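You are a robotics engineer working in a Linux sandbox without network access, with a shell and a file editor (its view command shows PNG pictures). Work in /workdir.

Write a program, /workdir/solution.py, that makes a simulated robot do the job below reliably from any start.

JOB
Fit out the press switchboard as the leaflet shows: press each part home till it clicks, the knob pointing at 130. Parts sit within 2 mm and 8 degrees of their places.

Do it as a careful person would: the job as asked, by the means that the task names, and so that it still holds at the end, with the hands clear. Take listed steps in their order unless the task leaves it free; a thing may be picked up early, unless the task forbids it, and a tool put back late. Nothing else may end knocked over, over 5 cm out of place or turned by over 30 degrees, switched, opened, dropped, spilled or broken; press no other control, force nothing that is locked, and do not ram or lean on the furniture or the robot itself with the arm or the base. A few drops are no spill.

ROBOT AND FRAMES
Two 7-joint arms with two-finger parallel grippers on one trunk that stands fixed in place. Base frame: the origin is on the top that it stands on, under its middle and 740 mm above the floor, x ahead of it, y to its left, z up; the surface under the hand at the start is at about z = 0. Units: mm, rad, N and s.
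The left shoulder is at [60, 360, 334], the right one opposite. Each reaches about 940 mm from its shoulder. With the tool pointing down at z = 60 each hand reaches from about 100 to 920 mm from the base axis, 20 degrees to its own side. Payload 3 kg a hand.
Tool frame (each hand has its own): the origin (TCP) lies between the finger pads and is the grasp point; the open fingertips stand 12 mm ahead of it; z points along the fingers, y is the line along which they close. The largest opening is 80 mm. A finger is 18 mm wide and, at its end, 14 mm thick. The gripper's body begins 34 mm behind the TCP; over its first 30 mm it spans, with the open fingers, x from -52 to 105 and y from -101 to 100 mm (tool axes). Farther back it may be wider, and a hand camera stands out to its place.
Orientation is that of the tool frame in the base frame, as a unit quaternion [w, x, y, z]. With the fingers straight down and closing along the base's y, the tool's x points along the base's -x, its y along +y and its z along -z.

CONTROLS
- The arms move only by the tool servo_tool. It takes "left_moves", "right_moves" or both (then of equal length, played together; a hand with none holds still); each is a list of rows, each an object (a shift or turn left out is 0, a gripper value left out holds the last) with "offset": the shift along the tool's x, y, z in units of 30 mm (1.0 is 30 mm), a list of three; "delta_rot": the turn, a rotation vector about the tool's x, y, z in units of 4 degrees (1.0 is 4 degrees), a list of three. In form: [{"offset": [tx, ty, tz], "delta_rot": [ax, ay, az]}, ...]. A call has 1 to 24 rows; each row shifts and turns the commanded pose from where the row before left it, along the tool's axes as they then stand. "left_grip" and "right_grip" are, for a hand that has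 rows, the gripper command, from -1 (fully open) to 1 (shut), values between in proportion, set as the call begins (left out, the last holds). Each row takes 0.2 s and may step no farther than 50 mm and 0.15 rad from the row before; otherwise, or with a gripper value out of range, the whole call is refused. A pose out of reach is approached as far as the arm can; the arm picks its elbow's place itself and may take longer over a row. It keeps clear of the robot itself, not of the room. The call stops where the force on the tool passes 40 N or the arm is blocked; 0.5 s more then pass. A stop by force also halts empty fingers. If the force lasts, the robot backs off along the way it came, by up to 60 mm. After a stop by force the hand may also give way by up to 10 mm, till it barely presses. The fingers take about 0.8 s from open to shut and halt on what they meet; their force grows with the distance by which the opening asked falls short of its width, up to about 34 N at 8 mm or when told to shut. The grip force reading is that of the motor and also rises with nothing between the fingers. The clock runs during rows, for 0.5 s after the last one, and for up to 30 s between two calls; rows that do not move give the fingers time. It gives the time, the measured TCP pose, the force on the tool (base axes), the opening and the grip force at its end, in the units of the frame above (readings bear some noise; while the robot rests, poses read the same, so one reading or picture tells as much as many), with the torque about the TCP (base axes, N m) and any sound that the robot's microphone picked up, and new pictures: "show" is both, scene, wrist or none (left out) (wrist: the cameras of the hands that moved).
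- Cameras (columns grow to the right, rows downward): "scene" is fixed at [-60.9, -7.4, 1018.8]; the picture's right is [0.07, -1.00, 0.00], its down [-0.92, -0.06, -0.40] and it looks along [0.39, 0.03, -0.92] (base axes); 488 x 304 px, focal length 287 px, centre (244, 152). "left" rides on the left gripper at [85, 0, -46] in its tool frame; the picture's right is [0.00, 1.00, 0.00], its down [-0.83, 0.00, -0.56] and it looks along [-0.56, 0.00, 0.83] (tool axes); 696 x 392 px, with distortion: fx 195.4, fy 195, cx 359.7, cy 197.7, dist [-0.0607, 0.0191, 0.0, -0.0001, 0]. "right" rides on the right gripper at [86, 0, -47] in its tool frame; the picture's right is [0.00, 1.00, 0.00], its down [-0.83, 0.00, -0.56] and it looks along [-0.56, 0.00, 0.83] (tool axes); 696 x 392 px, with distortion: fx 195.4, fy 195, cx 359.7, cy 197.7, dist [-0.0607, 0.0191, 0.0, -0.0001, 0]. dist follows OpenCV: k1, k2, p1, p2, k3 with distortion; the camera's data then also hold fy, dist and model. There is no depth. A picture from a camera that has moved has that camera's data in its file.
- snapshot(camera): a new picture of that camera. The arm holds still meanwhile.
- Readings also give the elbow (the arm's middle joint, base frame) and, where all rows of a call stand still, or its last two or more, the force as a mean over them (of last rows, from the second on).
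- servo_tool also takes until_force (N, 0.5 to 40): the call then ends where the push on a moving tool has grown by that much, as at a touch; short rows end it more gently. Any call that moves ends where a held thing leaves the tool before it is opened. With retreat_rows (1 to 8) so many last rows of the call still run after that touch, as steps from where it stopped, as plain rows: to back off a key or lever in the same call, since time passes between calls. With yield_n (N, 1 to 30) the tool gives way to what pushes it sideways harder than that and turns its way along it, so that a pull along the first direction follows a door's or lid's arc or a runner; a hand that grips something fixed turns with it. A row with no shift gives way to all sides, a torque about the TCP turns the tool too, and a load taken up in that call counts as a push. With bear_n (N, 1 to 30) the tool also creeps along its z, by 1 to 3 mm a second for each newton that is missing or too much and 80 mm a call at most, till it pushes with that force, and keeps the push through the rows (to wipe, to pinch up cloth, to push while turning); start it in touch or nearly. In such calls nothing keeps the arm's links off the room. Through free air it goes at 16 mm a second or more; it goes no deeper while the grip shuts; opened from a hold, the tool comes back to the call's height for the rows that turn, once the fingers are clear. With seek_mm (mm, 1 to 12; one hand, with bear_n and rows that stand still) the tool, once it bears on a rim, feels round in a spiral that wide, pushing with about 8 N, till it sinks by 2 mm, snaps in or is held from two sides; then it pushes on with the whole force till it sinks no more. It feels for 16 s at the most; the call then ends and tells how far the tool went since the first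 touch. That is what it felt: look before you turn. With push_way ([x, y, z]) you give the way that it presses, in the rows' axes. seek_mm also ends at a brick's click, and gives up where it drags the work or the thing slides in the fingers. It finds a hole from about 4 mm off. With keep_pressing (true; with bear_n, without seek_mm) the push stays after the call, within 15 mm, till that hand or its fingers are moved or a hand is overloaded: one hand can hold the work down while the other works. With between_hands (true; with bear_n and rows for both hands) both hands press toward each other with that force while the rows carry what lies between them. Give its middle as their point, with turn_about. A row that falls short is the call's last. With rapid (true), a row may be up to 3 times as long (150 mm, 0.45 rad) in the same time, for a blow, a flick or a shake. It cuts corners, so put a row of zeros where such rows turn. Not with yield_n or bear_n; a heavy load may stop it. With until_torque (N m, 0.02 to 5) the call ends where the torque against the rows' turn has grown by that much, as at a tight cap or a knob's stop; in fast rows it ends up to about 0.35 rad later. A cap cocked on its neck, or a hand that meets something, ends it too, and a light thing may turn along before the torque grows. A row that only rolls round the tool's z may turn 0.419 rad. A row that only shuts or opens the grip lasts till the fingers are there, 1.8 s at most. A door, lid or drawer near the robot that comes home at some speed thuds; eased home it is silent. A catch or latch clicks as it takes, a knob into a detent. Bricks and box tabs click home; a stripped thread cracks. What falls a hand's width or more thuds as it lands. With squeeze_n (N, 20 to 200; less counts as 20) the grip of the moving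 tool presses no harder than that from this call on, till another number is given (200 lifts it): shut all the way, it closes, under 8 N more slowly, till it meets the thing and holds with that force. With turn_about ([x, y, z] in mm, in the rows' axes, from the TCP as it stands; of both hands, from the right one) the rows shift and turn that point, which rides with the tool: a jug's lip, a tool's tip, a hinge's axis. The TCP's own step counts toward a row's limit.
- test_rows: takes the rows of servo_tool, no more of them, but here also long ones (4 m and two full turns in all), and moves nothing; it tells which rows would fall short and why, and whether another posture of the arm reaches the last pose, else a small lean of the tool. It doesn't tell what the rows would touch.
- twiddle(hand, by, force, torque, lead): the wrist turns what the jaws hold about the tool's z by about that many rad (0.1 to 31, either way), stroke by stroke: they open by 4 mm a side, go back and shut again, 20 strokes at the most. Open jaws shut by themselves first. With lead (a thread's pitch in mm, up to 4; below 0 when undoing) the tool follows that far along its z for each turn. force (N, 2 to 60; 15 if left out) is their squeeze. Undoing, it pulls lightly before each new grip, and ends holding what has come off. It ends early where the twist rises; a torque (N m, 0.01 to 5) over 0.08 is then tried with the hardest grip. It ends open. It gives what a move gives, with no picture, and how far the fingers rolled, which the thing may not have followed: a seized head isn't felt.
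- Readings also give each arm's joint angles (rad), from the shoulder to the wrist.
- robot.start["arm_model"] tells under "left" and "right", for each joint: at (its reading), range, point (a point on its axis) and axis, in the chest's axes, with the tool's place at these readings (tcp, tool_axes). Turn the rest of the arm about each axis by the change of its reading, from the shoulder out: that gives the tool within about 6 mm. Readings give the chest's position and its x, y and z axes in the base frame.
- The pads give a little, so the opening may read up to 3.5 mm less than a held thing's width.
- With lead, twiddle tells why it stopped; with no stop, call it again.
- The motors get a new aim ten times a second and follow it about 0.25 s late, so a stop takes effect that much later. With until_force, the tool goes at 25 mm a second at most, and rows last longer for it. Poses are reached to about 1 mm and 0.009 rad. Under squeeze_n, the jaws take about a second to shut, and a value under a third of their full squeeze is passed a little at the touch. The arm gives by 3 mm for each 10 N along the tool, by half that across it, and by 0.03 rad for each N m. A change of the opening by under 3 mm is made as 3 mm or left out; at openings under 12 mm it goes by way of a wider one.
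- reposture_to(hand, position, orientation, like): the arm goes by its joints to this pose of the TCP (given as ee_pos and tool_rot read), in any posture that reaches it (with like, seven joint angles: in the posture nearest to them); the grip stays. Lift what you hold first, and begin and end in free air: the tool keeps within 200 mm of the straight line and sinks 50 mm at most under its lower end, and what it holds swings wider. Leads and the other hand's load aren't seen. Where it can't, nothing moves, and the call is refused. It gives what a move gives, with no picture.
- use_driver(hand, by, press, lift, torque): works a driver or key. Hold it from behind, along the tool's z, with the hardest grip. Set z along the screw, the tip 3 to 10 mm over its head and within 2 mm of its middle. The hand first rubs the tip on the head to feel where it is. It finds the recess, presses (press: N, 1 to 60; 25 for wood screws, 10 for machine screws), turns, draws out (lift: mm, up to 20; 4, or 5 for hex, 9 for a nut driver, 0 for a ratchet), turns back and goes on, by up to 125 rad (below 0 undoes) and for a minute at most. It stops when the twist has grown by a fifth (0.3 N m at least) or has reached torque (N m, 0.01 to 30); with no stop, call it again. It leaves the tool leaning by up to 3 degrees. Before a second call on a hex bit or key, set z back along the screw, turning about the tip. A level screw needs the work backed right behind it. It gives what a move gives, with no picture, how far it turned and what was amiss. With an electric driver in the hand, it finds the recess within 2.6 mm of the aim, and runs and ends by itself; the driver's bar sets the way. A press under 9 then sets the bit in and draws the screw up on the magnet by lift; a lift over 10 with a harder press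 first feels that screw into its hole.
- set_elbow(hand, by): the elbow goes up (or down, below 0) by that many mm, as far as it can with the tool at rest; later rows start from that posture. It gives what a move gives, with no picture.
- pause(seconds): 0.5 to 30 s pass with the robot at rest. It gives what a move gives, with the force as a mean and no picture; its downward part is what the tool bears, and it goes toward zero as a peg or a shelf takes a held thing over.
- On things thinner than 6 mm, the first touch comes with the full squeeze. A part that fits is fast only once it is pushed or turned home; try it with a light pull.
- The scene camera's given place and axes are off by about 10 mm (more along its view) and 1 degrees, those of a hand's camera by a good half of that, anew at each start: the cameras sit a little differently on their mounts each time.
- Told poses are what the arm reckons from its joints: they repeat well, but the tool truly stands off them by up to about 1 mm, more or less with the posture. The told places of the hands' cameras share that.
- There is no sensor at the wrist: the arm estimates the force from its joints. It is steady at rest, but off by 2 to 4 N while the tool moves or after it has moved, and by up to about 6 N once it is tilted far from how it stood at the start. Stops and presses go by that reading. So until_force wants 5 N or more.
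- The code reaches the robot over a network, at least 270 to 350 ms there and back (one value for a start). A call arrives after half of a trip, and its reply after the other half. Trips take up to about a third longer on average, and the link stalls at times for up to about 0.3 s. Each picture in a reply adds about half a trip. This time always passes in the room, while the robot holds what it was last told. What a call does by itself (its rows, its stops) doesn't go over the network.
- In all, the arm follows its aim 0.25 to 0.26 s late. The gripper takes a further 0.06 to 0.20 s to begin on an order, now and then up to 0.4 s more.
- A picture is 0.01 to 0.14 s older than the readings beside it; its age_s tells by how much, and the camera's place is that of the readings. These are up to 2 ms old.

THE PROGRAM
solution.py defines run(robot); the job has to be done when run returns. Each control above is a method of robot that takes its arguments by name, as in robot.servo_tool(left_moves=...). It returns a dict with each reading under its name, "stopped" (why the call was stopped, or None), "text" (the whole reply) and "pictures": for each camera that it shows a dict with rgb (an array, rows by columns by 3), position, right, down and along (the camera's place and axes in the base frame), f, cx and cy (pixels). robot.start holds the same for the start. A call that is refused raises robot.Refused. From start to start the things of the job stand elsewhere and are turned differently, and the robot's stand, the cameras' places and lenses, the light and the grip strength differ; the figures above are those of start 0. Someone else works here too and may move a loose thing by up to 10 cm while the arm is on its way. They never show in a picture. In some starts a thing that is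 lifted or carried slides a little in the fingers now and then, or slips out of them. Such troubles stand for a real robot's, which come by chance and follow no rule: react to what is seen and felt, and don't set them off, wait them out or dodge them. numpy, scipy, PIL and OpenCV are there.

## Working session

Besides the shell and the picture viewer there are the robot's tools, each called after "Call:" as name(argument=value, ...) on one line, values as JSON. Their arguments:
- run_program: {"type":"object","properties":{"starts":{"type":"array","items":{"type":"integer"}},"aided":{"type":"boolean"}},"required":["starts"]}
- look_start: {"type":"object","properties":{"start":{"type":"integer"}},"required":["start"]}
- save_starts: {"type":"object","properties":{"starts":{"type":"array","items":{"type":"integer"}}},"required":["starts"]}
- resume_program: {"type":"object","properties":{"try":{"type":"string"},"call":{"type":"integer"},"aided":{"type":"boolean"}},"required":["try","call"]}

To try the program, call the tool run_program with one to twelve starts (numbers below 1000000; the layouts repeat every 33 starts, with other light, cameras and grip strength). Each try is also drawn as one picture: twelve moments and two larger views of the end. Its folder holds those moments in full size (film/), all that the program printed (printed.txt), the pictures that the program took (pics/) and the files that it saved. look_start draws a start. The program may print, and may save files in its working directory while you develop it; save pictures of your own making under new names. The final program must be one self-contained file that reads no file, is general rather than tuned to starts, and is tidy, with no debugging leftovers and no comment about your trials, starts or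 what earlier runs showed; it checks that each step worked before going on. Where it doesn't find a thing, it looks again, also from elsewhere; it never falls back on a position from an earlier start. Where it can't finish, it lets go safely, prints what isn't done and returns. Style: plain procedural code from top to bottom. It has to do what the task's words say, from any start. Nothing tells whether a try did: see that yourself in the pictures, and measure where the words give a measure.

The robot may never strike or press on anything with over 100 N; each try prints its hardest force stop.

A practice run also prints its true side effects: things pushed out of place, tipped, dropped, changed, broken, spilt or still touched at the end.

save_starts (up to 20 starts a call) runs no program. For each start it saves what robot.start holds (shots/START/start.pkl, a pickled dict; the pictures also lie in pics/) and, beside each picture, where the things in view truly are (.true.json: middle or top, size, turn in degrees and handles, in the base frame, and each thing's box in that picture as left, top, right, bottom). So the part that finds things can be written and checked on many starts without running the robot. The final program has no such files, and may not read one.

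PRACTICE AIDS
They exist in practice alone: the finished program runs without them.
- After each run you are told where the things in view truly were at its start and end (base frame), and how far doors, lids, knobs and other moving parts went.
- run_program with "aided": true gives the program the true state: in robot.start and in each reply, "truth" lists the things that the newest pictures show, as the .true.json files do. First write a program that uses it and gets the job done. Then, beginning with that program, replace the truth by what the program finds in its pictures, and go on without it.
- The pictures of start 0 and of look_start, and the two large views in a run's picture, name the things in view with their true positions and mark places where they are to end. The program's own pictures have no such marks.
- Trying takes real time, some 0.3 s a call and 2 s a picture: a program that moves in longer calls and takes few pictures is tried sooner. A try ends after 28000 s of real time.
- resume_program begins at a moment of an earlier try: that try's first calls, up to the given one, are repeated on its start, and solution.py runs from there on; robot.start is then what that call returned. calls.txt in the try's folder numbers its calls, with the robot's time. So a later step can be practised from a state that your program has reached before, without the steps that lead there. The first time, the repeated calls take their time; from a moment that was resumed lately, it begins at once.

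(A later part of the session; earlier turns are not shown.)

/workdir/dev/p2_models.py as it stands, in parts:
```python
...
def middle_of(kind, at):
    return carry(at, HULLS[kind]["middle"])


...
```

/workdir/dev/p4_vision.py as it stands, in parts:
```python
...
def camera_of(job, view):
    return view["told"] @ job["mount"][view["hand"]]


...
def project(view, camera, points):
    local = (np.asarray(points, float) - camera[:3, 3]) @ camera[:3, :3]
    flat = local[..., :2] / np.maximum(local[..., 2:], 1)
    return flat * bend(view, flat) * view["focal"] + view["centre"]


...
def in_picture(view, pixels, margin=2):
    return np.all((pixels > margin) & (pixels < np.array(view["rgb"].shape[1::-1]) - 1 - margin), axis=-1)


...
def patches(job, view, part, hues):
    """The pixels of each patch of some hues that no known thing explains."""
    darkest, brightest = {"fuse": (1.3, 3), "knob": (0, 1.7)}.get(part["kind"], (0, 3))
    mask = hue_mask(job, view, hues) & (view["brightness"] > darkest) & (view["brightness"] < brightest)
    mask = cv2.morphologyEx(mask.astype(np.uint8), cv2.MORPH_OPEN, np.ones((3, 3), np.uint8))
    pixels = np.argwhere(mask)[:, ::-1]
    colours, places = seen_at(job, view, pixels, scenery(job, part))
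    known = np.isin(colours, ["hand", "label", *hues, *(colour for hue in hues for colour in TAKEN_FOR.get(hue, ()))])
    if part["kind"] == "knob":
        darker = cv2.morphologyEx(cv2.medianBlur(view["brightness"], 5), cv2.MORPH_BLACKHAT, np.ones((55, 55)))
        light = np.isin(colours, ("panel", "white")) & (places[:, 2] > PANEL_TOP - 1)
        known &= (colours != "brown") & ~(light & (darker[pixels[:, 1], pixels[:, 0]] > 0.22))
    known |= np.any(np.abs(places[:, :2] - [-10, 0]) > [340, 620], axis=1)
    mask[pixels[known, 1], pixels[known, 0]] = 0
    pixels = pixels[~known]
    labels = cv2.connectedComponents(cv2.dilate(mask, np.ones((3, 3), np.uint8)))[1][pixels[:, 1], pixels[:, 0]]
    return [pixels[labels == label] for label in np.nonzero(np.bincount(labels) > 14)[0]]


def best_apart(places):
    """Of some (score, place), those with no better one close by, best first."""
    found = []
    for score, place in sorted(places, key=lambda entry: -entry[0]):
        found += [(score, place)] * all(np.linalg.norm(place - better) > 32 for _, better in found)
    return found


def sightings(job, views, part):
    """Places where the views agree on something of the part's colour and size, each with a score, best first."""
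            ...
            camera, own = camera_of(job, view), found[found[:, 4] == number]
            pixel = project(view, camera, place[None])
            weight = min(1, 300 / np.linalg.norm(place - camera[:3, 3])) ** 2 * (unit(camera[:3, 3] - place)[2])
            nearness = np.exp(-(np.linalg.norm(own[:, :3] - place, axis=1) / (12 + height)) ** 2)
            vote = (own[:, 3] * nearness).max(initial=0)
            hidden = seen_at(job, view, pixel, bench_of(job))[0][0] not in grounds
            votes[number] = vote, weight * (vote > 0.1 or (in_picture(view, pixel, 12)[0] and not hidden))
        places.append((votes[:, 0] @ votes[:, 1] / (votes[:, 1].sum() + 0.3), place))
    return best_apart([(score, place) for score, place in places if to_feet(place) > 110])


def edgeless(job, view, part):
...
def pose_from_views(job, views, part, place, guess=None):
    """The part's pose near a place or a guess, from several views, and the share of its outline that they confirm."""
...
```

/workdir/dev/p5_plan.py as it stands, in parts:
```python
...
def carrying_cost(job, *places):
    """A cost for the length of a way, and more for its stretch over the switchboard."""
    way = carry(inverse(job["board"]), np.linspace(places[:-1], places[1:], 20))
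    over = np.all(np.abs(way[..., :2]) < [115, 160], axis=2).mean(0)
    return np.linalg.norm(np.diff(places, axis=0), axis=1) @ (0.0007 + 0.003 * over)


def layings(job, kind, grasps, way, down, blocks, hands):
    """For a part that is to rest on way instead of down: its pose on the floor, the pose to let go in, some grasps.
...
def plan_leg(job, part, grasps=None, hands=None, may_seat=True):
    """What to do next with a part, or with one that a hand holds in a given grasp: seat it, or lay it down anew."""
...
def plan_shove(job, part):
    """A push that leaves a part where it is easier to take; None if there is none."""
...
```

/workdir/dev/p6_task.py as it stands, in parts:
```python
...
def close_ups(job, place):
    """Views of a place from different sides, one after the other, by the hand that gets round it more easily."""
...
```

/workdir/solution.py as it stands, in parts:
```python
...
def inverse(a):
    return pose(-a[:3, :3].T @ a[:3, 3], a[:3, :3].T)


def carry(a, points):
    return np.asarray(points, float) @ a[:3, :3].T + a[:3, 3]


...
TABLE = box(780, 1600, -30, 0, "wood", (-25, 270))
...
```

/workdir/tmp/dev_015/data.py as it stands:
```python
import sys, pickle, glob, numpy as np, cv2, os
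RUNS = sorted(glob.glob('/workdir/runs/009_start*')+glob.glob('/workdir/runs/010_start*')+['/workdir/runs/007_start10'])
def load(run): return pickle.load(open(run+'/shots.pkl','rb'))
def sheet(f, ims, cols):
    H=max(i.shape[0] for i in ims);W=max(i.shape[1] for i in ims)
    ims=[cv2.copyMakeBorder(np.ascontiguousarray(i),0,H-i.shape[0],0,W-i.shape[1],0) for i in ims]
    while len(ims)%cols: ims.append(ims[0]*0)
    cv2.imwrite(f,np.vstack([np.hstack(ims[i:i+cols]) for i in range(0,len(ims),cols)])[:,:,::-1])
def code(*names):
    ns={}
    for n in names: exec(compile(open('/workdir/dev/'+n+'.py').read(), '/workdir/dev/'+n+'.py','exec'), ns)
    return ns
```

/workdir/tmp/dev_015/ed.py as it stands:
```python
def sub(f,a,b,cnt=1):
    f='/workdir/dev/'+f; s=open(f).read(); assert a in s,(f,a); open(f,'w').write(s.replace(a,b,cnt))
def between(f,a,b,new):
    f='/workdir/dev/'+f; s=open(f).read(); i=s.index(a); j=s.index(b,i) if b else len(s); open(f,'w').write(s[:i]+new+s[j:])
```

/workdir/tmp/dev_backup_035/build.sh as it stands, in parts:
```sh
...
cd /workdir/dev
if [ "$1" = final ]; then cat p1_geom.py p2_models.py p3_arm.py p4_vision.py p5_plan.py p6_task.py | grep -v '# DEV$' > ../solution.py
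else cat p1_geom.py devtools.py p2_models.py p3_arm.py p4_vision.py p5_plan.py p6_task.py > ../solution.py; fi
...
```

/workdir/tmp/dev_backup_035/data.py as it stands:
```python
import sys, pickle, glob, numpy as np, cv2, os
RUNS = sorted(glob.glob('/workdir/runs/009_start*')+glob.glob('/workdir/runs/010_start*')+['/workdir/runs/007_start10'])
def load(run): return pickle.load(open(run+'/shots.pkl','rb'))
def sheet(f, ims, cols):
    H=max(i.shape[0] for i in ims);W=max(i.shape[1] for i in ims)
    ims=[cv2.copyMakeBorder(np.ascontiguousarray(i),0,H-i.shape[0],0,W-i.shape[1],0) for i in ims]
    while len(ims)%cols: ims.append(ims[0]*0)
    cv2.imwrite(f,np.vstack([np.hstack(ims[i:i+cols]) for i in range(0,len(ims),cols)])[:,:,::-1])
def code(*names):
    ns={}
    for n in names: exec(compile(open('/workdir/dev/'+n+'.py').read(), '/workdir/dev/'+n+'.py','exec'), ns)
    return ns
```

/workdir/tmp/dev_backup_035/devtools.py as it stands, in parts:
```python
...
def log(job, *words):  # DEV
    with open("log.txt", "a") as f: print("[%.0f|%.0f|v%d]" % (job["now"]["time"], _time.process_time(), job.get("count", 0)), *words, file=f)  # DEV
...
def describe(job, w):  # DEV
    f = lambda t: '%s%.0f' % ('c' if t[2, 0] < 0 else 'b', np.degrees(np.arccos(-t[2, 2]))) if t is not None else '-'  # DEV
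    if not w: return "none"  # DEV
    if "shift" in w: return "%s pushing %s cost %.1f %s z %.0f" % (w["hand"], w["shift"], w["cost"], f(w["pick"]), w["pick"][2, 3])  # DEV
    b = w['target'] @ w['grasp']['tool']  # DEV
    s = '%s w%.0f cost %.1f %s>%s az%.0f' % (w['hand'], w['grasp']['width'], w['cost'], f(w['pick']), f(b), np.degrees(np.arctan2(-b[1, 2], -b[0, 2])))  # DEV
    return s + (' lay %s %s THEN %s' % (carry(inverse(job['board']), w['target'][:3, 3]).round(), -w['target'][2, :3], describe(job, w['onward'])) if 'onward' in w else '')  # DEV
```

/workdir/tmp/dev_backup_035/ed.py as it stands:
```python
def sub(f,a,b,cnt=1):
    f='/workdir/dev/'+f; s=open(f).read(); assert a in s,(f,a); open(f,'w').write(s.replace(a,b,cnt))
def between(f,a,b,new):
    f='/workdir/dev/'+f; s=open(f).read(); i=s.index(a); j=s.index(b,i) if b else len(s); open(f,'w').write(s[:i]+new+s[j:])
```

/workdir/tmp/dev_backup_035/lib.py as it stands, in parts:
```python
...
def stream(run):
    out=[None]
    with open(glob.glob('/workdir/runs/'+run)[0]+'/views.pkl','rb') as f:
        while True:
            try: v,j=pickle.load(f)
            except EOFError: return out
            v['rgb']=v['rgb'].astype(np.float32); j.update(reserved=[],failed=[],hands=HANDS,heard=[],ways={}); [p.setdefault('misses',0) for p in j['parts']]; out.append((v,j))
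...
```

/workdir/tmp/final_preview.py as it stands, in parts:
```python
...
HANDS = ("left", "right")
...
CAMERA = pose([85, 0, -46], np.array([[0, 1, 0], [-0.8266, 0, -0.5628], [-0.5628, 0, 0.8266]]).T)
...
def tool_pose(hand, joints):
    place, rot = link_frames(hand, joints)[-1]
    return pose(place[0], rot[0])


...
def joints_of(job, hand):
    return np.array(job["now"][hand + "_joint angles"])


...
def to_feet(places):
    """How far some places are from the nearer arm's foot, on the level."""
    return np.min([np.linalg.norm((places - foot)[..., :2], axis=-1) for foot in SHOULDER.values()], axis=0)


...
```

```bash
cd /workdir; ls runs | tail -15; grep -n "" runs/038_start84/log.txt | grep -v "  still\|sightings\|  board" | sed -n 1,95p | cut -c1-230
```

```text
036_start78
036_start79
037_start47
038_start80
038_start81
038_start82
038_start83
038_start84
038_start87
038_start88
038_start89
038_start90
038_start91
038_start92
038_start93
1:[26|3|v6] calibrated right 4 0.49 [0.4 0.7 0.3 0.3] [365.4  80.1   0.9] [ -0.1   0.1 -17. ]
2:[52|5|v12] calibrated left 6 0.52 [1.2 0.5 0.3 0.2 0.6 0.2] [363.6  80.1  -0.5] [ 1.4 -3.3  3.8]
4:[72|8|v14] refused left [-0.9, 0.49, 1.69, 2.7, -1.19, 0.68, 0.42] [-1.04, 0.55, 1.9, 2.94, -1.69, 0.56, 1.45] it found no way there; nothing moved
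5:[80|9|v15] measured fuse left 0.55 (array([-156.4,  -13.6,   18.1]), array([0.2, 1. , 0.1]), [241, 241])
7:[98|11|v17] refused left [-1.84, 0.74, 1.56, 2.63, -1.03, 0.61, -0.13] [-1.96, 0.86, 1.52, 2.97, -1.46, 0.44, 0.51] it found no way there; nothing moved
8:[104|11|v17] glide failed left None [54.  48.1  3.8] [ 6.5 -0.6 -5.2]
9:[109|12|v18] measured fuse left 0.54 (array([ -8.2, 189. ,  23. ]), array([0. , 1. , 0.3]), [245, 245])
11:[127|13|v21] measured relay left 0.41 (array([-130.9,   90.2,   26.2]), array([0., 1., 0.]), [146, 57, 45, 38])
13:[137|14|v23] refused left [0.25, -0.21, -0.45, 2.8, 0.08, 0.96, -2.0] [0.71, -0.94, -1.47, 2.96, -1.09, 0.96, -0.12] it found no way there; nothing moved
14:[156|15|v24] measured timer left 0.43 (array([-49.9, 329.6,  31.8]), array([0., 1., 0.]), [170, 94, 79, 45, 35, -3, -4, -75])
16:[179|16|v27] measured red lamp left 0.49 (array([ -64.8, -422.2,   11. ]), array([0.9, 0.4, 0.1]), [92])
18:[196|17|v30] measured green lamp left 0.47 (array([ -59.3, -337. ,   23.1]), array([1. , 0.2, 0.1]), [86])
20:[215|20|v34] measured knob left 0.40 (array([-113.4, -368.3,   22.7]), array([-0., -0., -1.]), [115, 66, 61, 46, -19, -24, -42, -48])
22:[231|21|v37] measured cover left 0.54 (array([  90.3, -178.9,   23.5]), array([ 0.,  0., -1.]), [202, 202, 69, 69, 42, 42, -15, -15])
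23:[231|30|v37] plans fuse ['right w44 cost 8.6 c14>c14 az-0 lay [-247.   40.   13.] [-0.   1.   0.3] THEN left w44 cost 5.8 b42>c64 az90', 'left w60 cost 10.4 b2>b2 az90 lay [  -0. -193.   25.] [-0.   1.   0.3] THEN left w44 cost
26:[256|30|v38]   at pick [ 0.2 -0.2  0. ] [ 0.1  0.1 -0.2] None [0.7, -0.9, 1.0]
27:[258|30|v38]   gripped 43.2 44.0 [0.6, -0.9, 1.0]
28:[259|30|v38]   lifted [-0.  -0.  13.5] [ 0.1  0.1 -0.2] None [1.3, 0.2, -2.7]
29:[261|30|v38]   carry True [[191.0, 78.0, 128.0], [166.0, 99.0, 128.0], [138.0, 119.0, 104.0]]
30:[271|30|v38]   laid [-0.3  0.2  1.9] [-0.  -0.1 -0.3] stopped in row 6 (right hand): the force on the tool changed by as much as was asked; the commanded pose now lies on the row's line, as far along as the tool got
31:[290|32|v41] measured fuse right 0.56 (array([-239.2,   40.1,   10.8]), array([-0. , -1. ,  0.3]), [227, 227])
32:[290|34|v41] plans fuse ['left w44 cost 5.7 b42>c64 az90', 'left w60 cost 10.4 b2>b2 az90 lay [  -0. -193.   25.] [-0.   1.   0.3] THEN left w44 cost 6.6 b42>c64 az90']
35:[311|34|v42]   at pick [-0.7  0.4  0. ] [0.  0.1 0.1] None [-0.6, -0.7, 1.9]
36:[314|34|v42]   gripped 43.5 44.0 [-1.6, -0.8, 1.4]
37:[315|34|v42]   lifted [-0.3  0.2 13.8] [ 0.1 -0.1 -0.1] None [-1.1, -0.9, -2.3]
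38:[317|34|v42]   carry True [[185.0, 86.0, 171.0], [235.0, 60.0, 171.0], [286.0, 48.0, 171.0], [334.0, 52.0, 171.0], [371.0, 74.0, 171.0], [395.0, 108.0, 171.0], [405.0, 151.0, 136.0]]
39:[317|34|v42] swing stopped left [-0.2 -0.4  1.1  2.8  0.9  1.3 -0.1] [-0.012, -0.047, 0.96, 2.862, 0.764, 0.965, 0.276] stopped (left hand): the held thing left the tool; the commanded pose is now the measured one
40:[318|34|v42] gave up fuse 0.0 False [143.3 119.3 101.9] [] stopped (left hand): the held thing left the tool; the commanded pose is now the measured one
41:[348|36|v45] measured fuse right 0.03 (array([-237.6,   40.3,   10.8]), array([0.2, 0.8, 0.6]), [-206, -206])
46:[478|59|v75] plans fuse ['left w60 cost 10.4 b2>b2 az90 lay [  -0. -193.   25.] [-0.   1.   0.3] THEN left w44 cost 6.6 b42>c64 az90']
47:[500|62|v75] refused left [-1.26, 0.73, 1.9, 2.66, -1.32, 1.33, -3.11] [-1.73, 0.85, 1.63, 2.92, -1.33, 0.85, -2.94] it found no way there; nothing moved
48:[510|62|v75] out of reach left [-1.93, 0.39, 1.93, 2.98, -0.9, 0.43, -3.2] [352.1 275.   28.4] left hand would fall short: row 5, 6 (row 5: joint 4 at its end (1 is at the shoulder); short by 6.0 mm and 0.0 rad; another posture
49:[516|62|v75] refused left [-1.33, 0.04, 1.22, 2.38, -0.65, 0.83, -3.2] [1.41, -0.85, -1.51, 2.92, -1.33, 0.85, -2.94] it found no way there; nothing moved
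50:[536|62|v75] out of reach left [0.83, -0.24, -0.72, 3.03, -0.47, 0.3, -3.49] [352.1 275.   28.4] left hand would fall short: row 5, 6 (row 5: joint 4, 7 at its end (1 is at the shoulder); short by 7.0 mm and 0.0 rad; another po
51:[544|62|v75] refused left [-1.26, 0.73, 1.9, 2.66, -1.33, 1.33, -3.11] [-1.73, 0.85, 1.63, 2.92, -1.33, 0.85, -2.94] it found no way there; nothing moved
52:[554|62|v75] out of reach left [-1.94, 0.39, 1.94, 2.98, -0.9, 0.43, -3.19] [352.1 275.   28.4] left hand would fall short: row 5, 6 (row 5: joint 4 at its end (1 is at the shoulder); short by 6.0 mm and 0.0 rad; another postur
57:[676|87|v105] plans fuse ['right w60 cost 10.4 b2>b2 az-0 lay [  67. -280.   25.] [-0.   1.   0.3] THEN left w44 cost 6.2 b42>c64 az90']
61:[696|90|v106]   at pick [-0.  -0.1 -0.5] [-0.1 -0.   0. ] None [-2.4, -0.2, 0.8]
62:[699|90|v106]   gripped 59.5 60.0 [-2.4, 0.0, 0.7]
63:[700|90|v106]   lifted [-0.2  0.3 13.4] [0.1 0.  0. ] None [-0.5, 0.1, -2.9]
64:[702|90|v106]   carry True [[396.0, 183.0, 130.0], [426.0, 95.0, 130.0], [442.0, 12.0, 130.0], [448.0, -65.0, 130.0], [445.0, -136.0, 130.0], [434.0, -200.0, 114.0]]
65:[716|90|v106]   laid [-0.2  0.2  2. ] [ 0.  -0.   0.2] stopped in row 6 (right hand): the force on the tool changed by as much as was asked; the commanded pose now lies on the row's line, as far along as the tool got
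66:[738|91|v109] measured fuse right 0.56 (array([  60.6, -280. ,   23.6]), array([-0. ,  1. ,  0.3]), [219, 219])
71:[860|111|v139] plans fuse ['left w44 cost 6.2 b42>c64 az90']
77:[875|112|v140]   at pick [-0.1  0.2  0.2] [-0.  -0.1 -0. ] None [0.7, -1.4, 1.0]
78:[877|112|v140]   gripped 43.2 44.0 [0.6, -1.2, 0.8]
79:[878|112|v140]   lifted [ 0.2  0.6 13.7] [ 0.1 -0.1  0.1] None [0.1, -1.6, -1.2]
80:[880|112|v140]   carry True [[464.0, -190.0, 196.0], [505.0, -155.0, 196.0], [518.0, -93.0, 196.0], [502.0, -13.0, 196.0], [460.0, 73.0, 196.0], [405.0, 151.0, 136.0]]
81:[892|112|v141]   in hand 0.29 3 
83:[896|112|v141]   at lead [ 0.5 -0.6  0.4] [0.3 0.1 0. ] None
84:[906|112|v141]   pushed [2.6 4.  8.2] [-0.3  0.7 -0.2] [] stopped in row 10 (left hand): it sank and bears again, or is held from two sides; the commanded pose is now the measured one  a turn about the tool's z of: [2.618, -4.8
85:[907|112|v142]   in hand 0.29 2 
87:[910|112|v142]   at lead [-0.3  0.   0.2] [-0.  -0.2 -0.3] None
88:[920|112|v142]   pushed [1.7 4.1 7.9] [-1.4 -0.9 -0. ] [] stopped in row 10 (left hand): it sank and bears again, or is held from two sides; the commanded pose is now the measured one  a turn about the tool's z of: [2.618, -4.8
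89:[921|113|v142] replan left w44 cost 9.4 b42>b42 az180 lay [  67. -280.   25.] [-0.   1.   0.3] THEN left w44 cost 6.2 b42>c64 az90
90:[921|113|v142]   carry True [[461.0, 77.0, 194.0], [503.0, -9.0, 194.0], [520.0, -90.0, 194.0], [506.0, -153.0, 194.0], [466.0, -189.0, 194.0], [409.0, -200.0, 113.0]]
91:[938|113|v142]   laid [-0.2 -0.5  2.6] [-0.1 -0.3  0.2] None
92:[956|114|v145] measured fuse left 0.58 (array([  60.3, -280.3,   23.7]), array([-0. ,  1. ,  0.3]), [263, 263])
97:[1079|134|v175] plans fuse ['left w44 cost 6.1 b42>c64 az90']
103:[1106|134|v176]   at pick [-0.4  0.5  0. ] [-0.  -0.1 -0.1] None [-0.6, -1.2, 2.8]
104:[1109|134|v176]   gripped 43.2 44.0 [-0.7, -1.1, 2.0]
105:[1110|134|v176]   lifted [-0.3  0.3 14. ] [-0.  -0.1 -0.1] None [0.1, -1.0, -0.8]
106:[1112|134|v176]   carry True [[419.0, -129.0, 196.0], [425.0, -63.0, 196.0], [426.0, -3.0, 196.0], [423.0, 53.0, 196.0], [416.0, 105.0, 196.0], [405.0, 151.0, 136.0]]
107:[1116|134|v176] refused left [-0.03, 0.24, 0.8, 2.33, -1.85, 0.26, -0.18] [-0.04, 0.2, 0.76, 2.72, -0.1, -0.47, -1.45] it found no way there; nothing moved
108:[1129|134|v176] swing stopped left [-0.1  0.5  0.7  2.8 -0.1 -0.5 -1.4] [-0.086, 0.422, 0.681, 2.763, -0.173, -0.48, -1.382] stopped (left hand): the force on the tool passed its limit at 40 N (the readings are from after the 
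109:[1134|134|v176]   carry True [[421.0, 31.0, 207.0], [419.0, 64.0, 207.0], [416.0, 94.0, 207.0], [411.0, 124.0, 207.0], [405.0, 151.0, 136.0]]
110:[1144|134|v177]   in hand 0.14 -63 SLID
111:[1144|135|v177] replan left w44 cost 9.5 b42>b42 az180 lay [  67. -280.   25.] [-0.   1.   0.3] THEN left w44 cost 6.2 b42>c64 az90
112:[1144|135|v177]   carry True [[459.0, 72.0, 195.0], [501.0, -13.0, 195.0], [518.0, -93.0, 195.0], [505.0, -155.0, 195.0], [465.0, -190.0, 195.0], [409.0, -200.0, 113.0]]
113:[1162|135|v177]   laid [ 0.2 -0.1  0.5] [-0.1  0.2 -0. ] None
114:[1180|137|v180] measured fuse left 0.58 (array([  64.5, -280.1,   23.7]), array([ 0. , -1. ,  0.3]), [266, 266])
119:[1303|159|v210] plans fuse ['left w44 cost 6.1 b42>c64 az90']
125:[1329|159|v211]   at pick [0.6 0.5 0.3] [-0.   0.1  0. ] None [-0.1, 0.1, 2.4]
126:[1331|159|v211]   gripped 43.2 44.0 [-0.1, -0.4, 1.9]
127:[1333|159|v211]   lifted [ 0.8  0.2 13.7] [0.1 0.1 0.1] None [-0.5, -0.9, -0.4]
128:[1335|160|v211]   carry True [[423.0, -129.0, 196.0], [428.0, -63.0, 196.0], [428.0, -2.0, 196.0], [424.0, 54.0, 196.0], [416.0, 105.0, 196.0], [405.0, 151.0, 136.0]]
129:[1339|160|v211] refused left [-0.01, 0.25, 0.78, 2.33, -1.85, 0.24, -0.2] [-0.05, 0.21, 0.76, 2.72, -0.11, -0.47, -1.45] it found no way there; nothing moved
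130:[1354|160|v211]   carry True [[407.0, 71.0, 171.0], [408.0, 99.0, 171.0], [407.0, 125.0, 171.0], [405.0, 151.0, 136.0]]
131:[1362|160|v212]   in hand 0.25 -16 
133:[1364|160|v212]   at lead [-0.  -0.2 -0. ] [-0.2 -0.1 -0.1] None
134:[1371|160|v212]   pushed [ 0.8 -3.5  6.6] [-0.9 -0.4  0.4] [] stopped in row 10 (left hand): it sank and bears again, or is held from two sides; the commanded pose is now the measured one  -4.887] / the left tool went since th
135:[1395|160|v212]   touched [-0.1  0.3  4.5] [ 0.1  0.1 -0.1] [] stopped in row 10 (right hand): the force on the tool changed by as much as was asked; the commanded pose now lies on the row's line, as far along as the tool got 
136:[1397|160|v212]     heard snap press_home seat_part
137:[1397|160|v212]   pressed [ 0.7  0.5 -0.3] [-0.3  0.   0.1] ['snap'] None [-1.3, -1.0, 16.0]
142:[1515|180|v242] plans fuse []
143:[1515|180|v242] stuck fuse
144:[1537|181|v244] refused left [-0.38, 0.48, 1.31, 2.04, -0.13, 1.13, 1.46] [-0.87, 0.81, 1.89, 2.96, -1.46, 1.26, 1.45] it found no way there; nothing moved
145:[1555|181|v245] measured relay left 0.42 (array([-130.4,   90.2,   26.2]), array([-0.,  1.,  0.]), [136, 60, 34, 32])
146:[1570|183|v248] measured timer left 0.47 (array([-50.3, 329.4,  31.8]), array([0., 1., 0.]), [243, 130, 123, 112, 96, 78, 16, -1])
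147:[1591|184|v251] measured red lamp left 0.49 (array([ -64.7, -422.3,   10.9]), array([ 1. , -0. ,  0.1]), [91])
148:[1606|184|v254] measured green lamp left 0.47 (array([ -59.4, -336.8,   22.8]), array([0.8, 0.5, 0.1]), [87])
149:[1627|186|v258] measured knob left 0.44 (array([-113.6, -368. ,   22.7]), array([-0., -0., -1.]), [153, 57, 57, 53, -48, -56, -65, -77])
150:[1639|187|v261] measured cover left 0.51 (array([  90.3, -179. ,   23.4]), array([-0.,  0., -1.]), [179, 179, 60, 60, 22, 22, -36, -36])
155:[1763|208|v291] plans fuse []
156:[1763|208|v291] stuck fuse
```

```bash
cd /workdir; export OMP_NUM_THREADS=1 OPENBLAS_NUM_THREADS=1; cat tmp/v.py; cat > tmp/b1.py <<'E'
import sys; sys.path.insert(0,'/workdir/dev')
from lib import *
S=stream('038_start84')
pt=np.array([14,191,10.])
for k in range(43,76):
    v,j=S[k]; cam=camera_of(j,v); p=project(v,cam,pt[None])[0]
    if in_picture(v,p[None],5)[0] and (pt-cam[:3,3])@cam[:3,2]>0: print(k,v['hand'],cam[:3,3].round(),p.round(),np.linalg.norm(pt-cam[:3,3]).round())
E
python tmp/b1.py
```

```text
"""v.py RUN views... : montage of views (cropped around the picture centre with optional @half)"""
import sys; sys.path.insert(0,'/workdir/dev')
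from lib import *
ims=[]
for a in sys.argv[1:]:
    if '_' in a: S=stream(a); name=a; continue
    v=S[int(a)][0]; ims.append(pic(v,name[-7:]+' v'+a))
n=3 if len(ims)>4 else 2
while len(ims)%n: ims.append(ims[0]*0)
im=np.vstack([np.hstack(ims[i:i+n]) for i in range(0,len(ims),n)])
cv2.imwrite('tmp/a.png',cv2.resize(im,None,fx=1800/im.shape[1],fy=1800/im.shape[1],interpolation=cv2.INTER_CUBIC)[...,::-1])
43 right [230. 118. 151.] [322. 207.] 268.0
44 right [124.  16. 151.] [477. 146.] 250.0
45 right [126. 193. 212.] [323.  65.] 231.0
46 right [ 328. -222.  317.] [600. 362.] 602.0
47 right [225. -31. 297.] [601. 311.] 419.0
48 left [322. 381. 299.] [189.  28.] 463.0
49 left [224. 192. 278.] [203.  62.] 341.0
53 left [317. 153. 268.] [12. 49.] 400.0
59 right [149. -92. 347.] [526. 174.] 460.0
61 left [300. 602. 329.] [70. 93.] 594.0
62 left [143. 251. 329.] [293. 172.] 350.0
64 left [323. 382. 299.] [137. 138.] 464.0
65 left [224. 192. 279.] [203.  63.] 341.0
66 right [ 328. -223.  316.] [661. 221.] 603.0
67 right [225. -31. 297.] [634. 175.] 420.0
75 left [316. 154. 268.] [13. 49.] 399.0
```

```bash
cd /workdir; export OMP_NUM_THREADS=1 OPENBLAS_NUM_THREADS=1; python tmp/v.py 038_start84 43 45 62 59
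```

```text
(no output)
```

View /workdir/tmp/a.png

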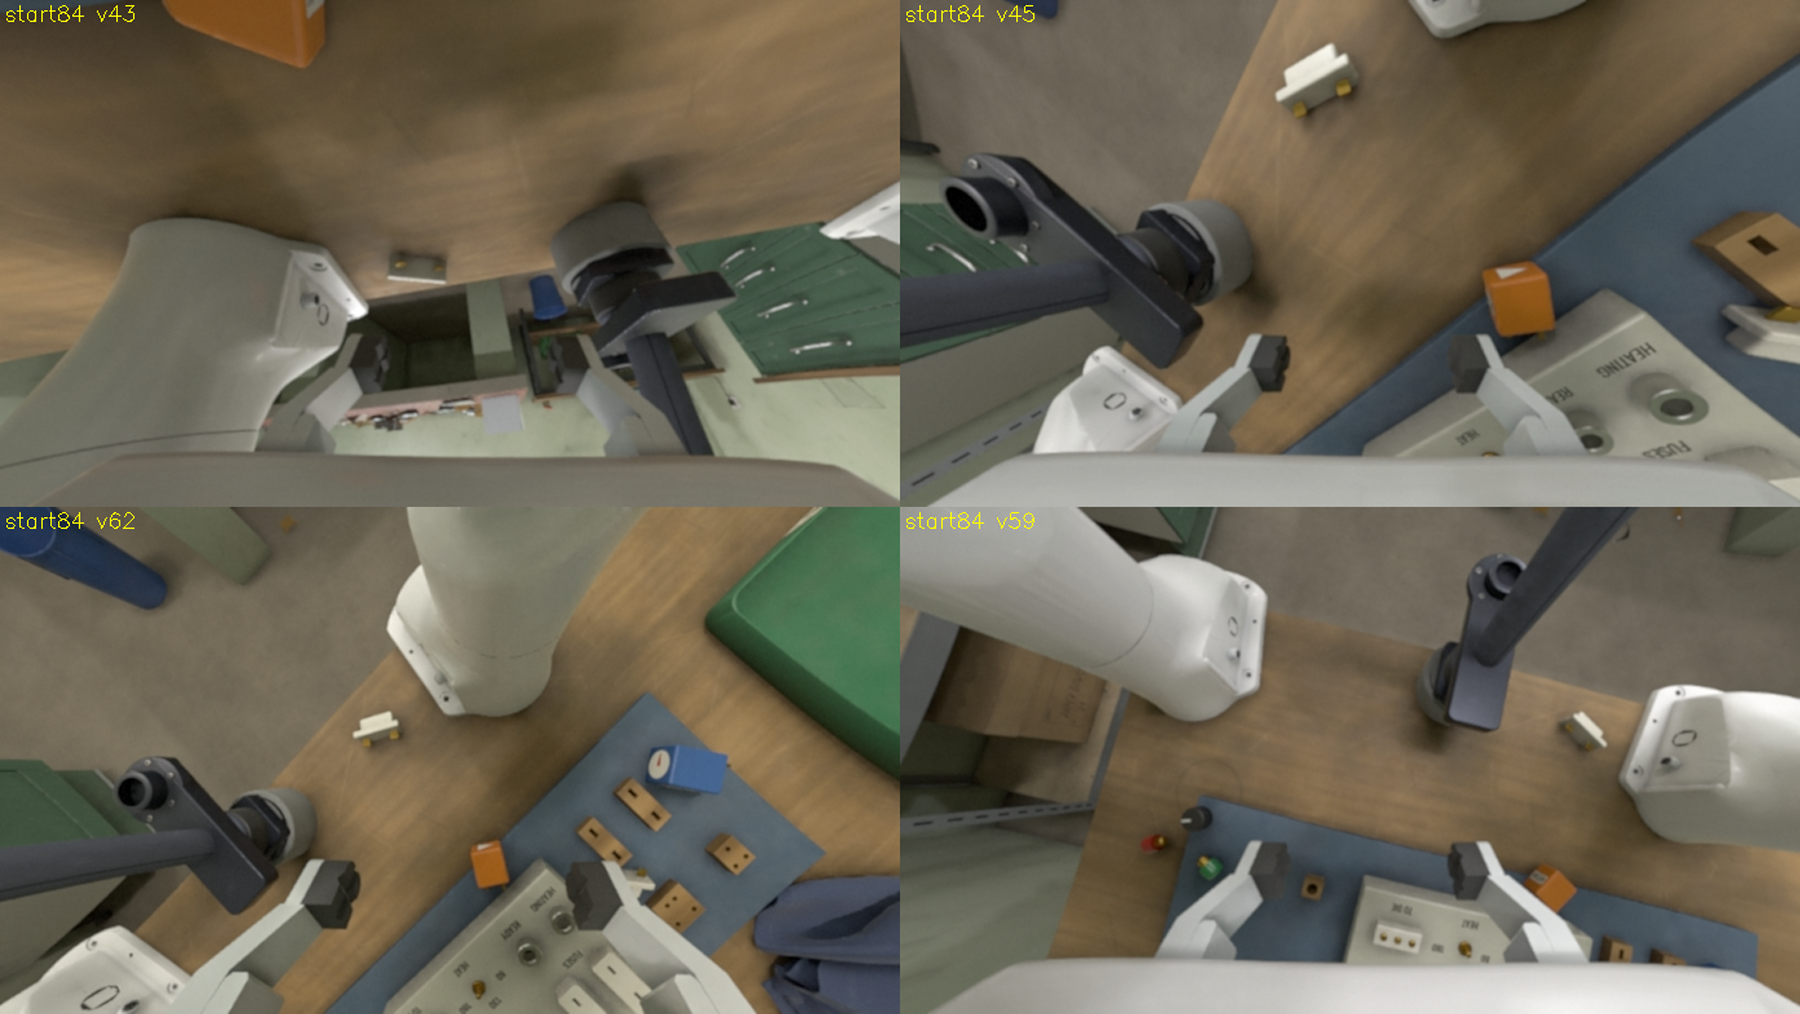

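```bash
cd /workdir; export OMP_NUM_THREADS=1 OPENBLAS_NUM_THREADS=1; cp -r dev tmp/dev_backup_038; cat > /tmp/e1.py <<'E'
from ed import *
sub('p4_vision.py','''    known |= np.any(np.abs(places[:, :2] - [-10, 0]) > [340, 620], axis=1)
''','''    known |= np.any(np.abs(places[:, :2] - [-35, 0]) > [365, 620], axis=1)
''')
sub('p4_vision.py','''    return best_apart([(score, place) for score, place in places if to_feet(place) > 110])
''','''    return best_apart([(score, place) for score, place in places
                       if to_feet(place) > 110 and np.linalg.norm(place[:2]) > 80])
''')
E
cd dev; PYTHONPATH=. python /tmp/e1.py; cd ..
cat > tmp/b2.py <<'E'
import sys; sys.path.insert(0,'/workdir/dev')
from lib import *
S=stream('038_start84')
job=S[63][1]
part=[p for p in job['parts'] if p['pose'] is None][0]
for rng in (range(46,50),range(46,58),range(46,64)):
    views=[S[k][0] for k in rng]
    print([(round(s,2),p.round()) for s,p in sightings(job,views,part)][:6])
at,share=pose_from_views(job,[S[k][0] for k in (43,44,45)],part,np.array([14,191,12.]))
print(share, middle_of('fuse',at), -at[2,:3])
part['pose']=at
t=time.time(); leg=plan_leg(job,part); print(describe(job,leg), time.time()-t)
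t=time.time(); leg=plan_shove(job,part); print(describe(job,leg), time.time()-t)
job['aim']={h:tool_pose(h,joints_of(job,h)) for h in HANDS}
NS['view_from']=lambda job,hand,joints,tool:(hand,(tool@CAMERA)[:3,3].round())
print(list(close_ups(job,middle_of('fuse',at))))
pickle.dump((job,at),open('tmp/b2.pkl','wb'))
E
python tmp/b2.py
```

```text
[(np.float64(0.63), array([ 15., 192.,  21.]))]
[(np.float64(0.55), array([ 15., 192.,  21.]))]
[(np.float64(0.66), array([ 12., 195.,  21.])), (np.float64(0.06), array([  15., -254.,   21.]))]
0.4012757221737679 [ 14.15 190.25  13.13] [-0.    0.96  0.28]
none 3.7526497840881348
left pushing [ 69.55 -18.63   0.  ] cost -8.2 b26 z 22 8.485496282577515
[('left', array([-54., 190., 201.])), ('left', array([ 83., 190., 201.])), ('left', array([-34., 142., 201.])), ('left', array([-34., 239., 201.])), ('left', array([ 14., 122., 201.])), ('left', array([ 63., 239., 201.]))]
```

```bash
cd /workdir; export OMP_NUM_THREADS=1 OPENBLAS_NUM_THREADS=1; cat > tmp/b3.py <<'E'
import glob,re,collections
import numpy as np
C=collections.Counter(); n=0
for f in sorted(glob.glob('runs/03[0-8]_*/log.txt')):
    L=open(f).read().split('\n'); last=None
    for l in L:
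        if ' plans ' in l or ' clearing ' in l or ' replan ' in l:
            m=re.search(r"^[^']*'?(left|right) w\d+ cost ([\d.]+) [^ ]+ az[-\d]+ lay \[([^\]]*)\]",l)
            last=m and (np.array(m.group(3).split(),float),float(m.group(2)))
        if '  laid ' in l and last:
            p=last[0]; n+=1
            key='back' if p[0]<-150 else 'right off' if p[1]<-390 else 'left off' if p[1]>390 else 'mat'
            C[key]+=1
            if key!='mat': print(f[5:16],p,last[1])
print(C)
E
python tmp/b3.py | tail -50; grep -c "gave up" runs/03[0-8]_*/log.txt | grep -v ":0"
```

```text
031_start50 [-227.    0.   13.] 8.3
031_start50 [-224.    6.   13.] 10.9
031_start53 [-246. -176.   13.] 8.7
031_start53 [-226.  376.   13.] 8.8
031_start54 [-243. -441.   13.] 7.7
031_start54 [-243. -441.   11.] 7.0
031_start55 [-140. -440.    0.] 6.5
031_start56 [-217. -440.   22.] 4.5
031_start56 [-242. -297.   11.] 7.2
031_start57 [-220.  140.   11.] 3.2
032_start58 [-240.  111.   22.] 10.1
032_start59 [-200. -180.   18.] 23.4
032_start63 [-246. -204.   13.] 9.0
032_start63 [-246. -196.   13.] 9.0
032_start63 [-226.  356.   13.] 7.4
032_start65 [-243. -340.   11.] 6.1
035_start10 [-242. -343.   11.] 7.6
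035_start66 [  -3. -438.   11.] 8.7
035_start76 [-241. -343.   11.] 7.2
035_start85 [  17. -438.   11.] 7.0
035_start86 [-246. -176.   13.] 8.6
035_start86 [-226.  376.   13.] 8.7
035_start86 [-242. -257.   11.] 6.8
035_start86 [-203.  379.   11.] 6.8
035_start97 [-247.   20.   13.] 10.3
036_start68 [-220. -112.   12.] 10.1
036_start69 [-227.    0.   13.] 11.7
036_start70 [   3. -438.   11.] 7.3
036_start71 [-217. -260.   22.] 3.7
036_start71 [-243. -259.   11.] 6.0
036_start71 [-220. -240.    0.] 4.3
036_start72 [-226.    4.   13.] 10.0
036_start72 [-224.   -6.   13.] 12.4
036_start74 [-243. -358.   11.] 6.3
036_start75 [-227. -180.   13.] 9.7
036_start77 [-220.  -48.   12.] 19.1
036_start77 [  43. -442.   11.] 10.2
036_start79 [-226.  -96.   13.] 9.6
038_start81 [-260. -329.   22.] 10.6
038_start83 [-226.  104.   13.] 9.4
038_start83 [-224.    6.   13.] 11.3
038_start84 [-247.   40.   13.] 8.6
038_start87 [-243. -441.   11.] 7.4
038_start88 [-140. -440.    0.] 6.9
038_start89 [-217. -440.   22.] 4.6
038_start89 [-243. -440.   11.] 6.8
038_start89 [-243. -220.   11.] 8.7
038_start90 [-220.   60.   11.] 3.1
038_start91 [-231.   20.   22.] 10.1
Counter({'mat': 219, 'back': 60, 'right off': 7})
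runs/030_start34/log.txt:2
runs/030_start37/log.txt:1
runs/030_start38/log.txt:1
runs/031_start50/log.txt:1
runs/031_start52/log.txt:1
runs/032_start43/log.txt:1
runs/032_start58/log.txt:1
runs/035_start76/log.txt:1
runs/035_start85/log.txt:2
runs/035_start86/log.txt:3
runs/036_start69/log.txt:1
runs/036_start74/log.txt:1
runs/036_start75/log.txt:2
runs/036_start78/log.txt:3
runs/038_start81/log.txt:1
runs/038_start84/log.txt:1
runs/038_start90/log.txt:1
runs/038_start91/log.txt:2
```

```bash
cd /workdir; export OMP_NUM_THREADS=1 OPENBLAS_NUM_THREADS=1; cat > /tmp/e1.py <<'E'
from ed import *
between('p5_plan.py','def carrying_cost(','def layings(','''def carrying_cost(job, *places):
    """A cost for the length of a way, and more for its stretches over the switchboard and near the bench's edges."""
    way = carry(inverse(job["board"]), np.linspace(places[:-1], places[1:], 20))[..., :2]
    over = np.all(np.abs(way) < [115, 160], axis=2).mean(0)
    brink = np.any(way < TABLE["points"].min(0)[:2] + 150, axis=2).mean(0)
    return np.linalg.norm(np.diff(places, axis=0), axis=1) @ (0.0007 + 0.003 * over + 0.015 * brink)


''')
E
cd dev; PYTHONPATH=. python /tmp/e1.py; cd ..; cat dev/res.py; python dev/res.py 038_start84 45; tail -25 solution.py
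```

```text
"""res.py run view [script]: write a solution.py that goes on from that view (prints the call to resume at)"""
import sys,os,base64,subprocess; sys.path.insert(0,'/workdir/dev')
from lib import *
run,v=sys.argv[1],int(sys.argv[2])
view,job=stream(run)[v]
calls=[l.split()[0] for l in open('/workdir/runs/%s/calls.txt'%run) if 'snapshot' in l]
state={k:job[k] for k in ("board","mount","shift","held","aim","camera to tool","to do","parts")}
state["to do"]=list(state["to do"]); state['count']=v
subprocess.run('/workdir/dev/build.sh',stdout=subprocess.DEVNULL)
body=open(sys.argv[3]).read() if len(sys.argv)>3 else '''
def go(job):
    to_do = job["to do"]
    while to_do and fit_part(job, to_do[0][0]) and len(to_do) > %s:
        to_do.pop(0)
    print("left:", [kind for kind, _ in to_do])
'''%os.environ.get('KEEP','0')
open('/workdir/solution.py','a').write('''
import base64
%s
def run(robot):
    job = {"robot": robot, "now": robot.start, "heard": [], "failed": [], "hands": HANDS, "reserved": [], "ways": {}}
    job.update(pickle.loads(base64.b64decode(%r)))
    go(job)
'''%(body,base64.b64encode(pickle.dumps(state))))
print(run,'call',calls[v-1])
038_start84 call 166
    job = start_job(robot)
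    for hand in HANDS:
        x, y, _ = job["aim"][hand][:3, 3]
        if x > 420:
            move(job, hand, pose([420, y + 0.35 * (SHOULDER[hand][1] - y), 370], job["aim"][hand][:3, :3]), 30)
    to_do = job["to do"]
    if find_board(job):
        while to_do and fit_part(job, to_do[0][0]):
            to_do.pop(0)
    for hand in HANDS:
        park(job, hand)
    print("Not done: " + ", ".join(kind for kind, _ in to_do) if to_do else "All parts have clicked home.")

import base64

def go(job):
    to_do = job["to do"]
    while to_do and fit_part(job, to_do[0][0]) and len(to_do) > 0:
        to_do.pop(0)
    print("left:", [kind for kind, _ in to_do])

def run(robot):
    job = {"robot": robot, "now": robot.start, "heard": [], "failed": [], "hands": HANDS, "reserved": [], "ways": {}}
    job.update(pickle.loads(base64.b64decode(b'gASVTgwAAAAAAAB9lCiMBWJvYXJklIwWbnVtcHkuX2NvcmUubXVsdGlhcnJheZSMDF9yZWNvbnN0cnVjdJSTlIwFbnVtcHmUjAduZGFycmF5lJOUSwCFlEMBYpSHlFKUKEsBSwRLBIaUaAWMBWR0eXBllJOUjAJmOJSJiIeUUpQoSwOMATyUTk5OSv////9K/////0sAdJRiiUOAJ/Oxk+z/7z+Q6wABMjFtv4faCG5YxWM/Ot6QexrXdkC/8+7TXjxtP0y6Qont/+8/qO+HhucUYr/t4vHGPQRUQMfJlEfOtGO/JvursewmYj/y8qfI9P/vPw56AMzadO0/AAAAAAAAAAAAAAAAAAAAAAAAAAAAAAAAAAAAAAAA8D+UdJRijAVtb3VudJR9lCiMBGxlZnSUaARoB0sAhZRoCYeUUpQoSwFLBEsEhpRoEYlDgK6vYLHw/+8/vbTks7biZT8/rjivLmBmv0z38cJFz/U/isjplWnHZb/iyN7X4P/vPx8mF4vbfXM/y9RUe1FtCsBmY3JGwnpmP9WN5/A0dnO/mlx4buD/7z9wuvmICLwOQAAAAAAAAAAAAAAAAAAAAAAAAAAAAAAAAAAAAAAAAPA/lHSUYowFcmlnaHSUaARoB0sAhZRoCYeUUpQoSwFLBEsEhpRoEYlDgPzwXYiI/+8/RoOGyBxLUT+kc1M/tcCFv/aTEnIAz8C/R8D4z3rsU79z+Ci4Dv/vPzwOOIAt946/aOMsYtg3uD8cJnw7s7eFP/YFbHt//Y4/JA0l9Zn+7z9Fd3wMK/gwwAAAAAAAAAAAAAAAAAAAAAAAAAAAAAAAAAAAAAAAAPA/lHSUYnWMBXNoaWZ0lH2UKGgYaARoB0sAhZRoCYeUUpQoSwFLA4WUaBGJQxgAczrZauH8PwBgKiPxAJW/GphusdcY9z+UdJRiaB9oBGgHSwCFlGgJh5RSlChLAUsDhZRoEYlDGAAAAAAAAAAAAAAAAAAAAAAAAAAAAAAAAJR0lGJ1jARoZWxklH2UKGgYTmgfTnWMA2FpbZR9lChoGGgEaAdLAIWUaAmHlFKUKEsBSwRLBIaUaBGJQ4DY+QD9HJLuv7kx2FDP6dK/k33prhusRz+YsjIajKVrQIv7LEjK6dK/1lvgIByS7j8iEWb3U0FXP5z/7M9VJYVAU86KyAwuUr8oFR1A/bdSP9j1GVf9/++/IfR0Yc+Ve0AAAAAAAAAAAAAAAAAAAAAAAAAAAAAAAAAAAAAAAADwP5R0lGJoH2gEaAdLAIWUaAmHlFKUKEsBSwRLBIaUaBGJQ4C20hbqvijivwYQyYAb6Oc/7RkmRcsn1r8xaH8Q7bZjQLbg2lvN4ug/AEnjjlP74z9ryOwTwZ+yP3IGj9cRTV9AG5aS7RxQ0T/Oskyn9SzNv1LFoq1V7u2/irfN1ORjYEAAAAAAAAAAAAAAAAAAAAAAAAAAAAAAAAAAAAAAAADwP5R0lGJ1jA5jYW1lcmEgdG8gdG9vbJR9lChoGGgEaAdLAIWUaAmHlFKUKEsBSwRLBIaUaBGJQ4CI8d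FRYEAAv+hyh1H7/+8/AEkKrL5OYb8AKCyLwbazP0HQ6aUZeeq/gTo1r9DdU7+4OuVxI/rhvzBf7ZvnrEZAQOf5Lyb64b+E6yY361lcP74kntoVeeo/8oQmvobXVUAAAAAAAAAAAAAAAAAAAAAAAAAAAAAAAAAAAAAAAADwP5R0lGJoH2gEaAdLAIWUaAmHlFKUKEsBSwRLBIaUaBGJQ4AABhnUhucZP6wwReD8/+8/AM//Yqw7XL8AGD8aTAW9PxDO1oZeeuq/wLTRJp0HTb+fncwqRvjhv9CuJvHwr0VA7BtOnUf44b8AahakMkVYP+vaHMJbeuo/AZ6cE0obVUAAAAAAAAAAAAAAAAAAAAAAAAAAAAAAAAAAAAAAAADwP5R0lGJ1jAV0byBkb5RdlCiMBGZ1c2WUSyhLPktCh5SGlGhUSyhLcEtCh5SGlIwFcmVsYXmUSy1K9v///0tCh5SGlIwFdGltZXKUSy1KpP///0tCh5SGlIwIcmVkIGxhbXCUStD///9LcEtBh5SGlIwKZ3JlZW4gbGFtcJRK0P///0s+S0GHlIaUjARrbm9ilErM////Svb///9LN4eUhpSMBWNvdmVylErM////SqT///9LNIeUhpRljAVwYXJ0c5RdlCh9lCiMBGtpbmSUaFSMBHBvc2WUTowFZ3Vlc3OUaARoB0sAhZRoCYeUUpQoSwFLBEsEhpRoEYlDgNbHnVcuKHU/BebikVWU0T/jPXFAysTuP/RhmQemil1ATDeZdt7/7z9MToO2CsNtv116AreQwHG/o8N59IXaXUCTc+XQSd1iP/DeCPTYxO4/Qt7m2pGU0b9/ImAPkqsmQAAAAAAAAAAAAAAAAAAAAAAAAAAAAAAAAAAAAAAAAPA/lHSUYowHZG91YnRlZJSJjAZtaXNzZXOUSwCMBnNlYXRlZJSJdX2UKGhuaFRob2gEaAdLAIWUaAmHlFKUKEsBSwRLBIaUaBGJQ4CxD4p8gZbpv/u9RaTMGcW/6L6ygVR64j+BoxTkIgV2QMqIdDBSN+O/LgdUCzA0zD9OiH1o5pjovx3AVKidLHFA3SloQoMAQb+IsnsluMPuvz8DxCqcnNG/MkpdxXfMOkAAAAAAAAAAAAAAAAAAAAAAAAAAAAAAAAAAAAAAAADwP5R0lGJocE5od4loeEsAaHmJdX2UKGhuaFlob2gEaAdLAIWUaAmHlFKUKEsBSwRLBIaUaBGJQ4D+RsfWWv3gP90Vt0sswRw/0/Q6Rwse67+6a3+xBPZuQGVmgfwKHus/K7hqVHaBRb+gcVp6Wv3gP6GsDp/XLmRAcKte8+RQQL8ccyWJ///vv0rHlaJ+7Ty/TJdHxaebO0AAAAAAAAAAAAAAAAAAAAAAAAAAAAAAAAAAAAAAAADwP5R0lGJocE5od4loeEsAaHmJdX2UKGhuaFxob2gEaAdLAIWUaAmHlFKUKEsBSwRLBIaUaBGJQ4DZRrCfCxzhv+0S+gY0nUU/gbg1CrgK67+gB8EIvtl0QJr2ryG3Cus/CDL8kgw3TL/hAGZ1DBzhv1RfNs/qWXpArd162C2zUb/Hjy/E/v/vv7uDvvg8bxm/wkm1Ykn5QUAAAAAAAAAAAAAAAAAAAAAAAAAAAAAAAAAAAAAAAADwP5R0lGJocE5od4loeEsAaHmJdX2UKGhuaF9ob2gEaAdLAIWUaAmHlFKUKEsBSwRLBIaUaBGJQ4BOC/b/xH7Zvy3gooZftug/TsPaPFCs3z+0lKLHcsZyQFfgXS4VwMO/n517cZxt3j9ITWGNLrfrv0GaBGhfNXXAMAPpv9nu7L8UvZDkA/jav2VbpqUb+7G/QTLPAxK1JkAAAAAAAAAAAAAAAAAAAAAAAAAAAAAAAAAAAAAAAADwP5R0lGJocE5od4loeEsAaHmJdX2UKGhuaGJob2gEaAdLAIWUaAmHlFKUKEsBSwRLBIaUaBGJQ4BXM62VbXfAP4T6NXo7n+u/pADXCPs+3z+HfS8DDRtzQHlar/cbVsO/D4OBGWcM3j9vKv9STNbrP/yYUSq+Q3DAcIQz1x5d779z/e44x8PHv34MKzZm67G/zb1ULBmeN0AAAAAAAAAAAAAAAAAAAAAAAAAAAAAAAAAAAAAAAADwP5R0lGJocE5od4loeEsAaHmJdX2UKGhuaGVob2gEaAdLAIWUaAmHlFKUKEsBSwRLBIaUaBGJQ4DXOoyWRBXVP4PDIOS9Nu4/Riy374J7N7+Pvv3SZ65vQFKAk/u9Nu6/hWJx0EQV1T9CL6x0KbgaP84X5YthC3LA3SNtk9cVLD8VXzDtovgzPyBBv9r//+8/w/zieZPmKUAAAAAAAAAAAAAAAAAAAAAAAAAAAAAAAAAAAAAAAADwP5R0lGJocE5od4loeEsAaH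mJdX2UKGhuaGhob2gEaAdLAIWUaAmHlFKUKEsBSwRLBIaUaBGJQ4CERyggU4LWvw1j2USf9O0/1/LmaX4EJj/N8GJWfod8QArC1/ye9O2/XagbcVKC1r/DATFueZFEv7RN3orcoljAR1xibHlRQb8AExQD+cU4vwB/qY7//+8/ro4HVXDLKUAAAAAAAAAAAAAAAAAAAAAAAAAAAAAAAAAAAAAAAADwP5R0lGJocE5od4loeEsAaHmJdWWMBWNvdW50lEstdS4=')))
    go(job)
```

Call:
resume_program(try="038_start84", call=166, aided=true)

```text
start 84: the program ran to its end; ended at 1411 s after 561 calls; force stops 0; side effects: none; picture: runs/039_start84/film.png
truly, at the start (base frame, mm): fuse carrier middle [356.0, 269.0, 24.0], turned -53.0 degrees; fuse carrier middle [209.0, 66.0, 19.0], turned -125.0 degrees; heater relay middle [234.0, 170.0, 27.0], turned 165.0 degrees; press timer middle [313.0, 410.0, 34.0], turned 134.0 degrees; red pilot lamp middle [302.0, -342.0, 11.0], turned -151.0 degrees; green pilot lamp middle [307.0, -257.0, 23.0], turned 144.0 degrees; heat knob middle [253.0, -288.0, 22.0], turned -161.0 degrees; terminal cover middle [456.0, -98.0, 23.0], turned 159.0 degrees; switchboard leaflet middle [619.0, -120.0, 133.0], turned -91.0 degrees; press switchboard middle [365.0, 80.0, 41.0], turned -90.0 degrees; electrical parts board middle [365.0, 80.0, 13.0], turned -90.0 degrees; blue work shorts middle [626.0, 419.0, 33.0], its own corners (two of the hem, then the upper outer ends) [[574.0, 428.0, 1.0], [579.0, 311.0, 1.0], [687.0, 297.0, 3.0], [714.0, 446.0, 3.0]], the middle of its top edge [642.0, 341.0, 1.0], 18% lying open
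truly, at the end (base frame, mm): fuse carrier middle [405.0, 192.0, 74.0], turned -90.0 degrees; fuse carrier middle [406.0, 142.0, 74.0], turned 90.0 degrees; heater relay middle [410.0, 70.0, 82.0], turned -90.0 degrees; press timer middle [410.0, -12.0, 89.0], turned -90.0 degrees; red pilot lamp middle [317.0, 192.0, 70.0], turned -36.0 degrees; green pilot lamp middle [317.0, 142.0, 70.0], turned -165.0 degrees; heat knob middle [313.0, 70.0, 65.0], turned -90.0 degrees; terminal cover middle [313.0, -12.0, 63.0], turned -90.0 degrees; press switchboard middle [365.0, 80.0, 41.0], turned -90.0 degrees; electrical parts board middle [365.0, 80.0, 13.0], turned -90.0 degrees; switchboard leaflet middle [619.0, -120.0, 133.0], turned -91.0 degrees
left: []
```

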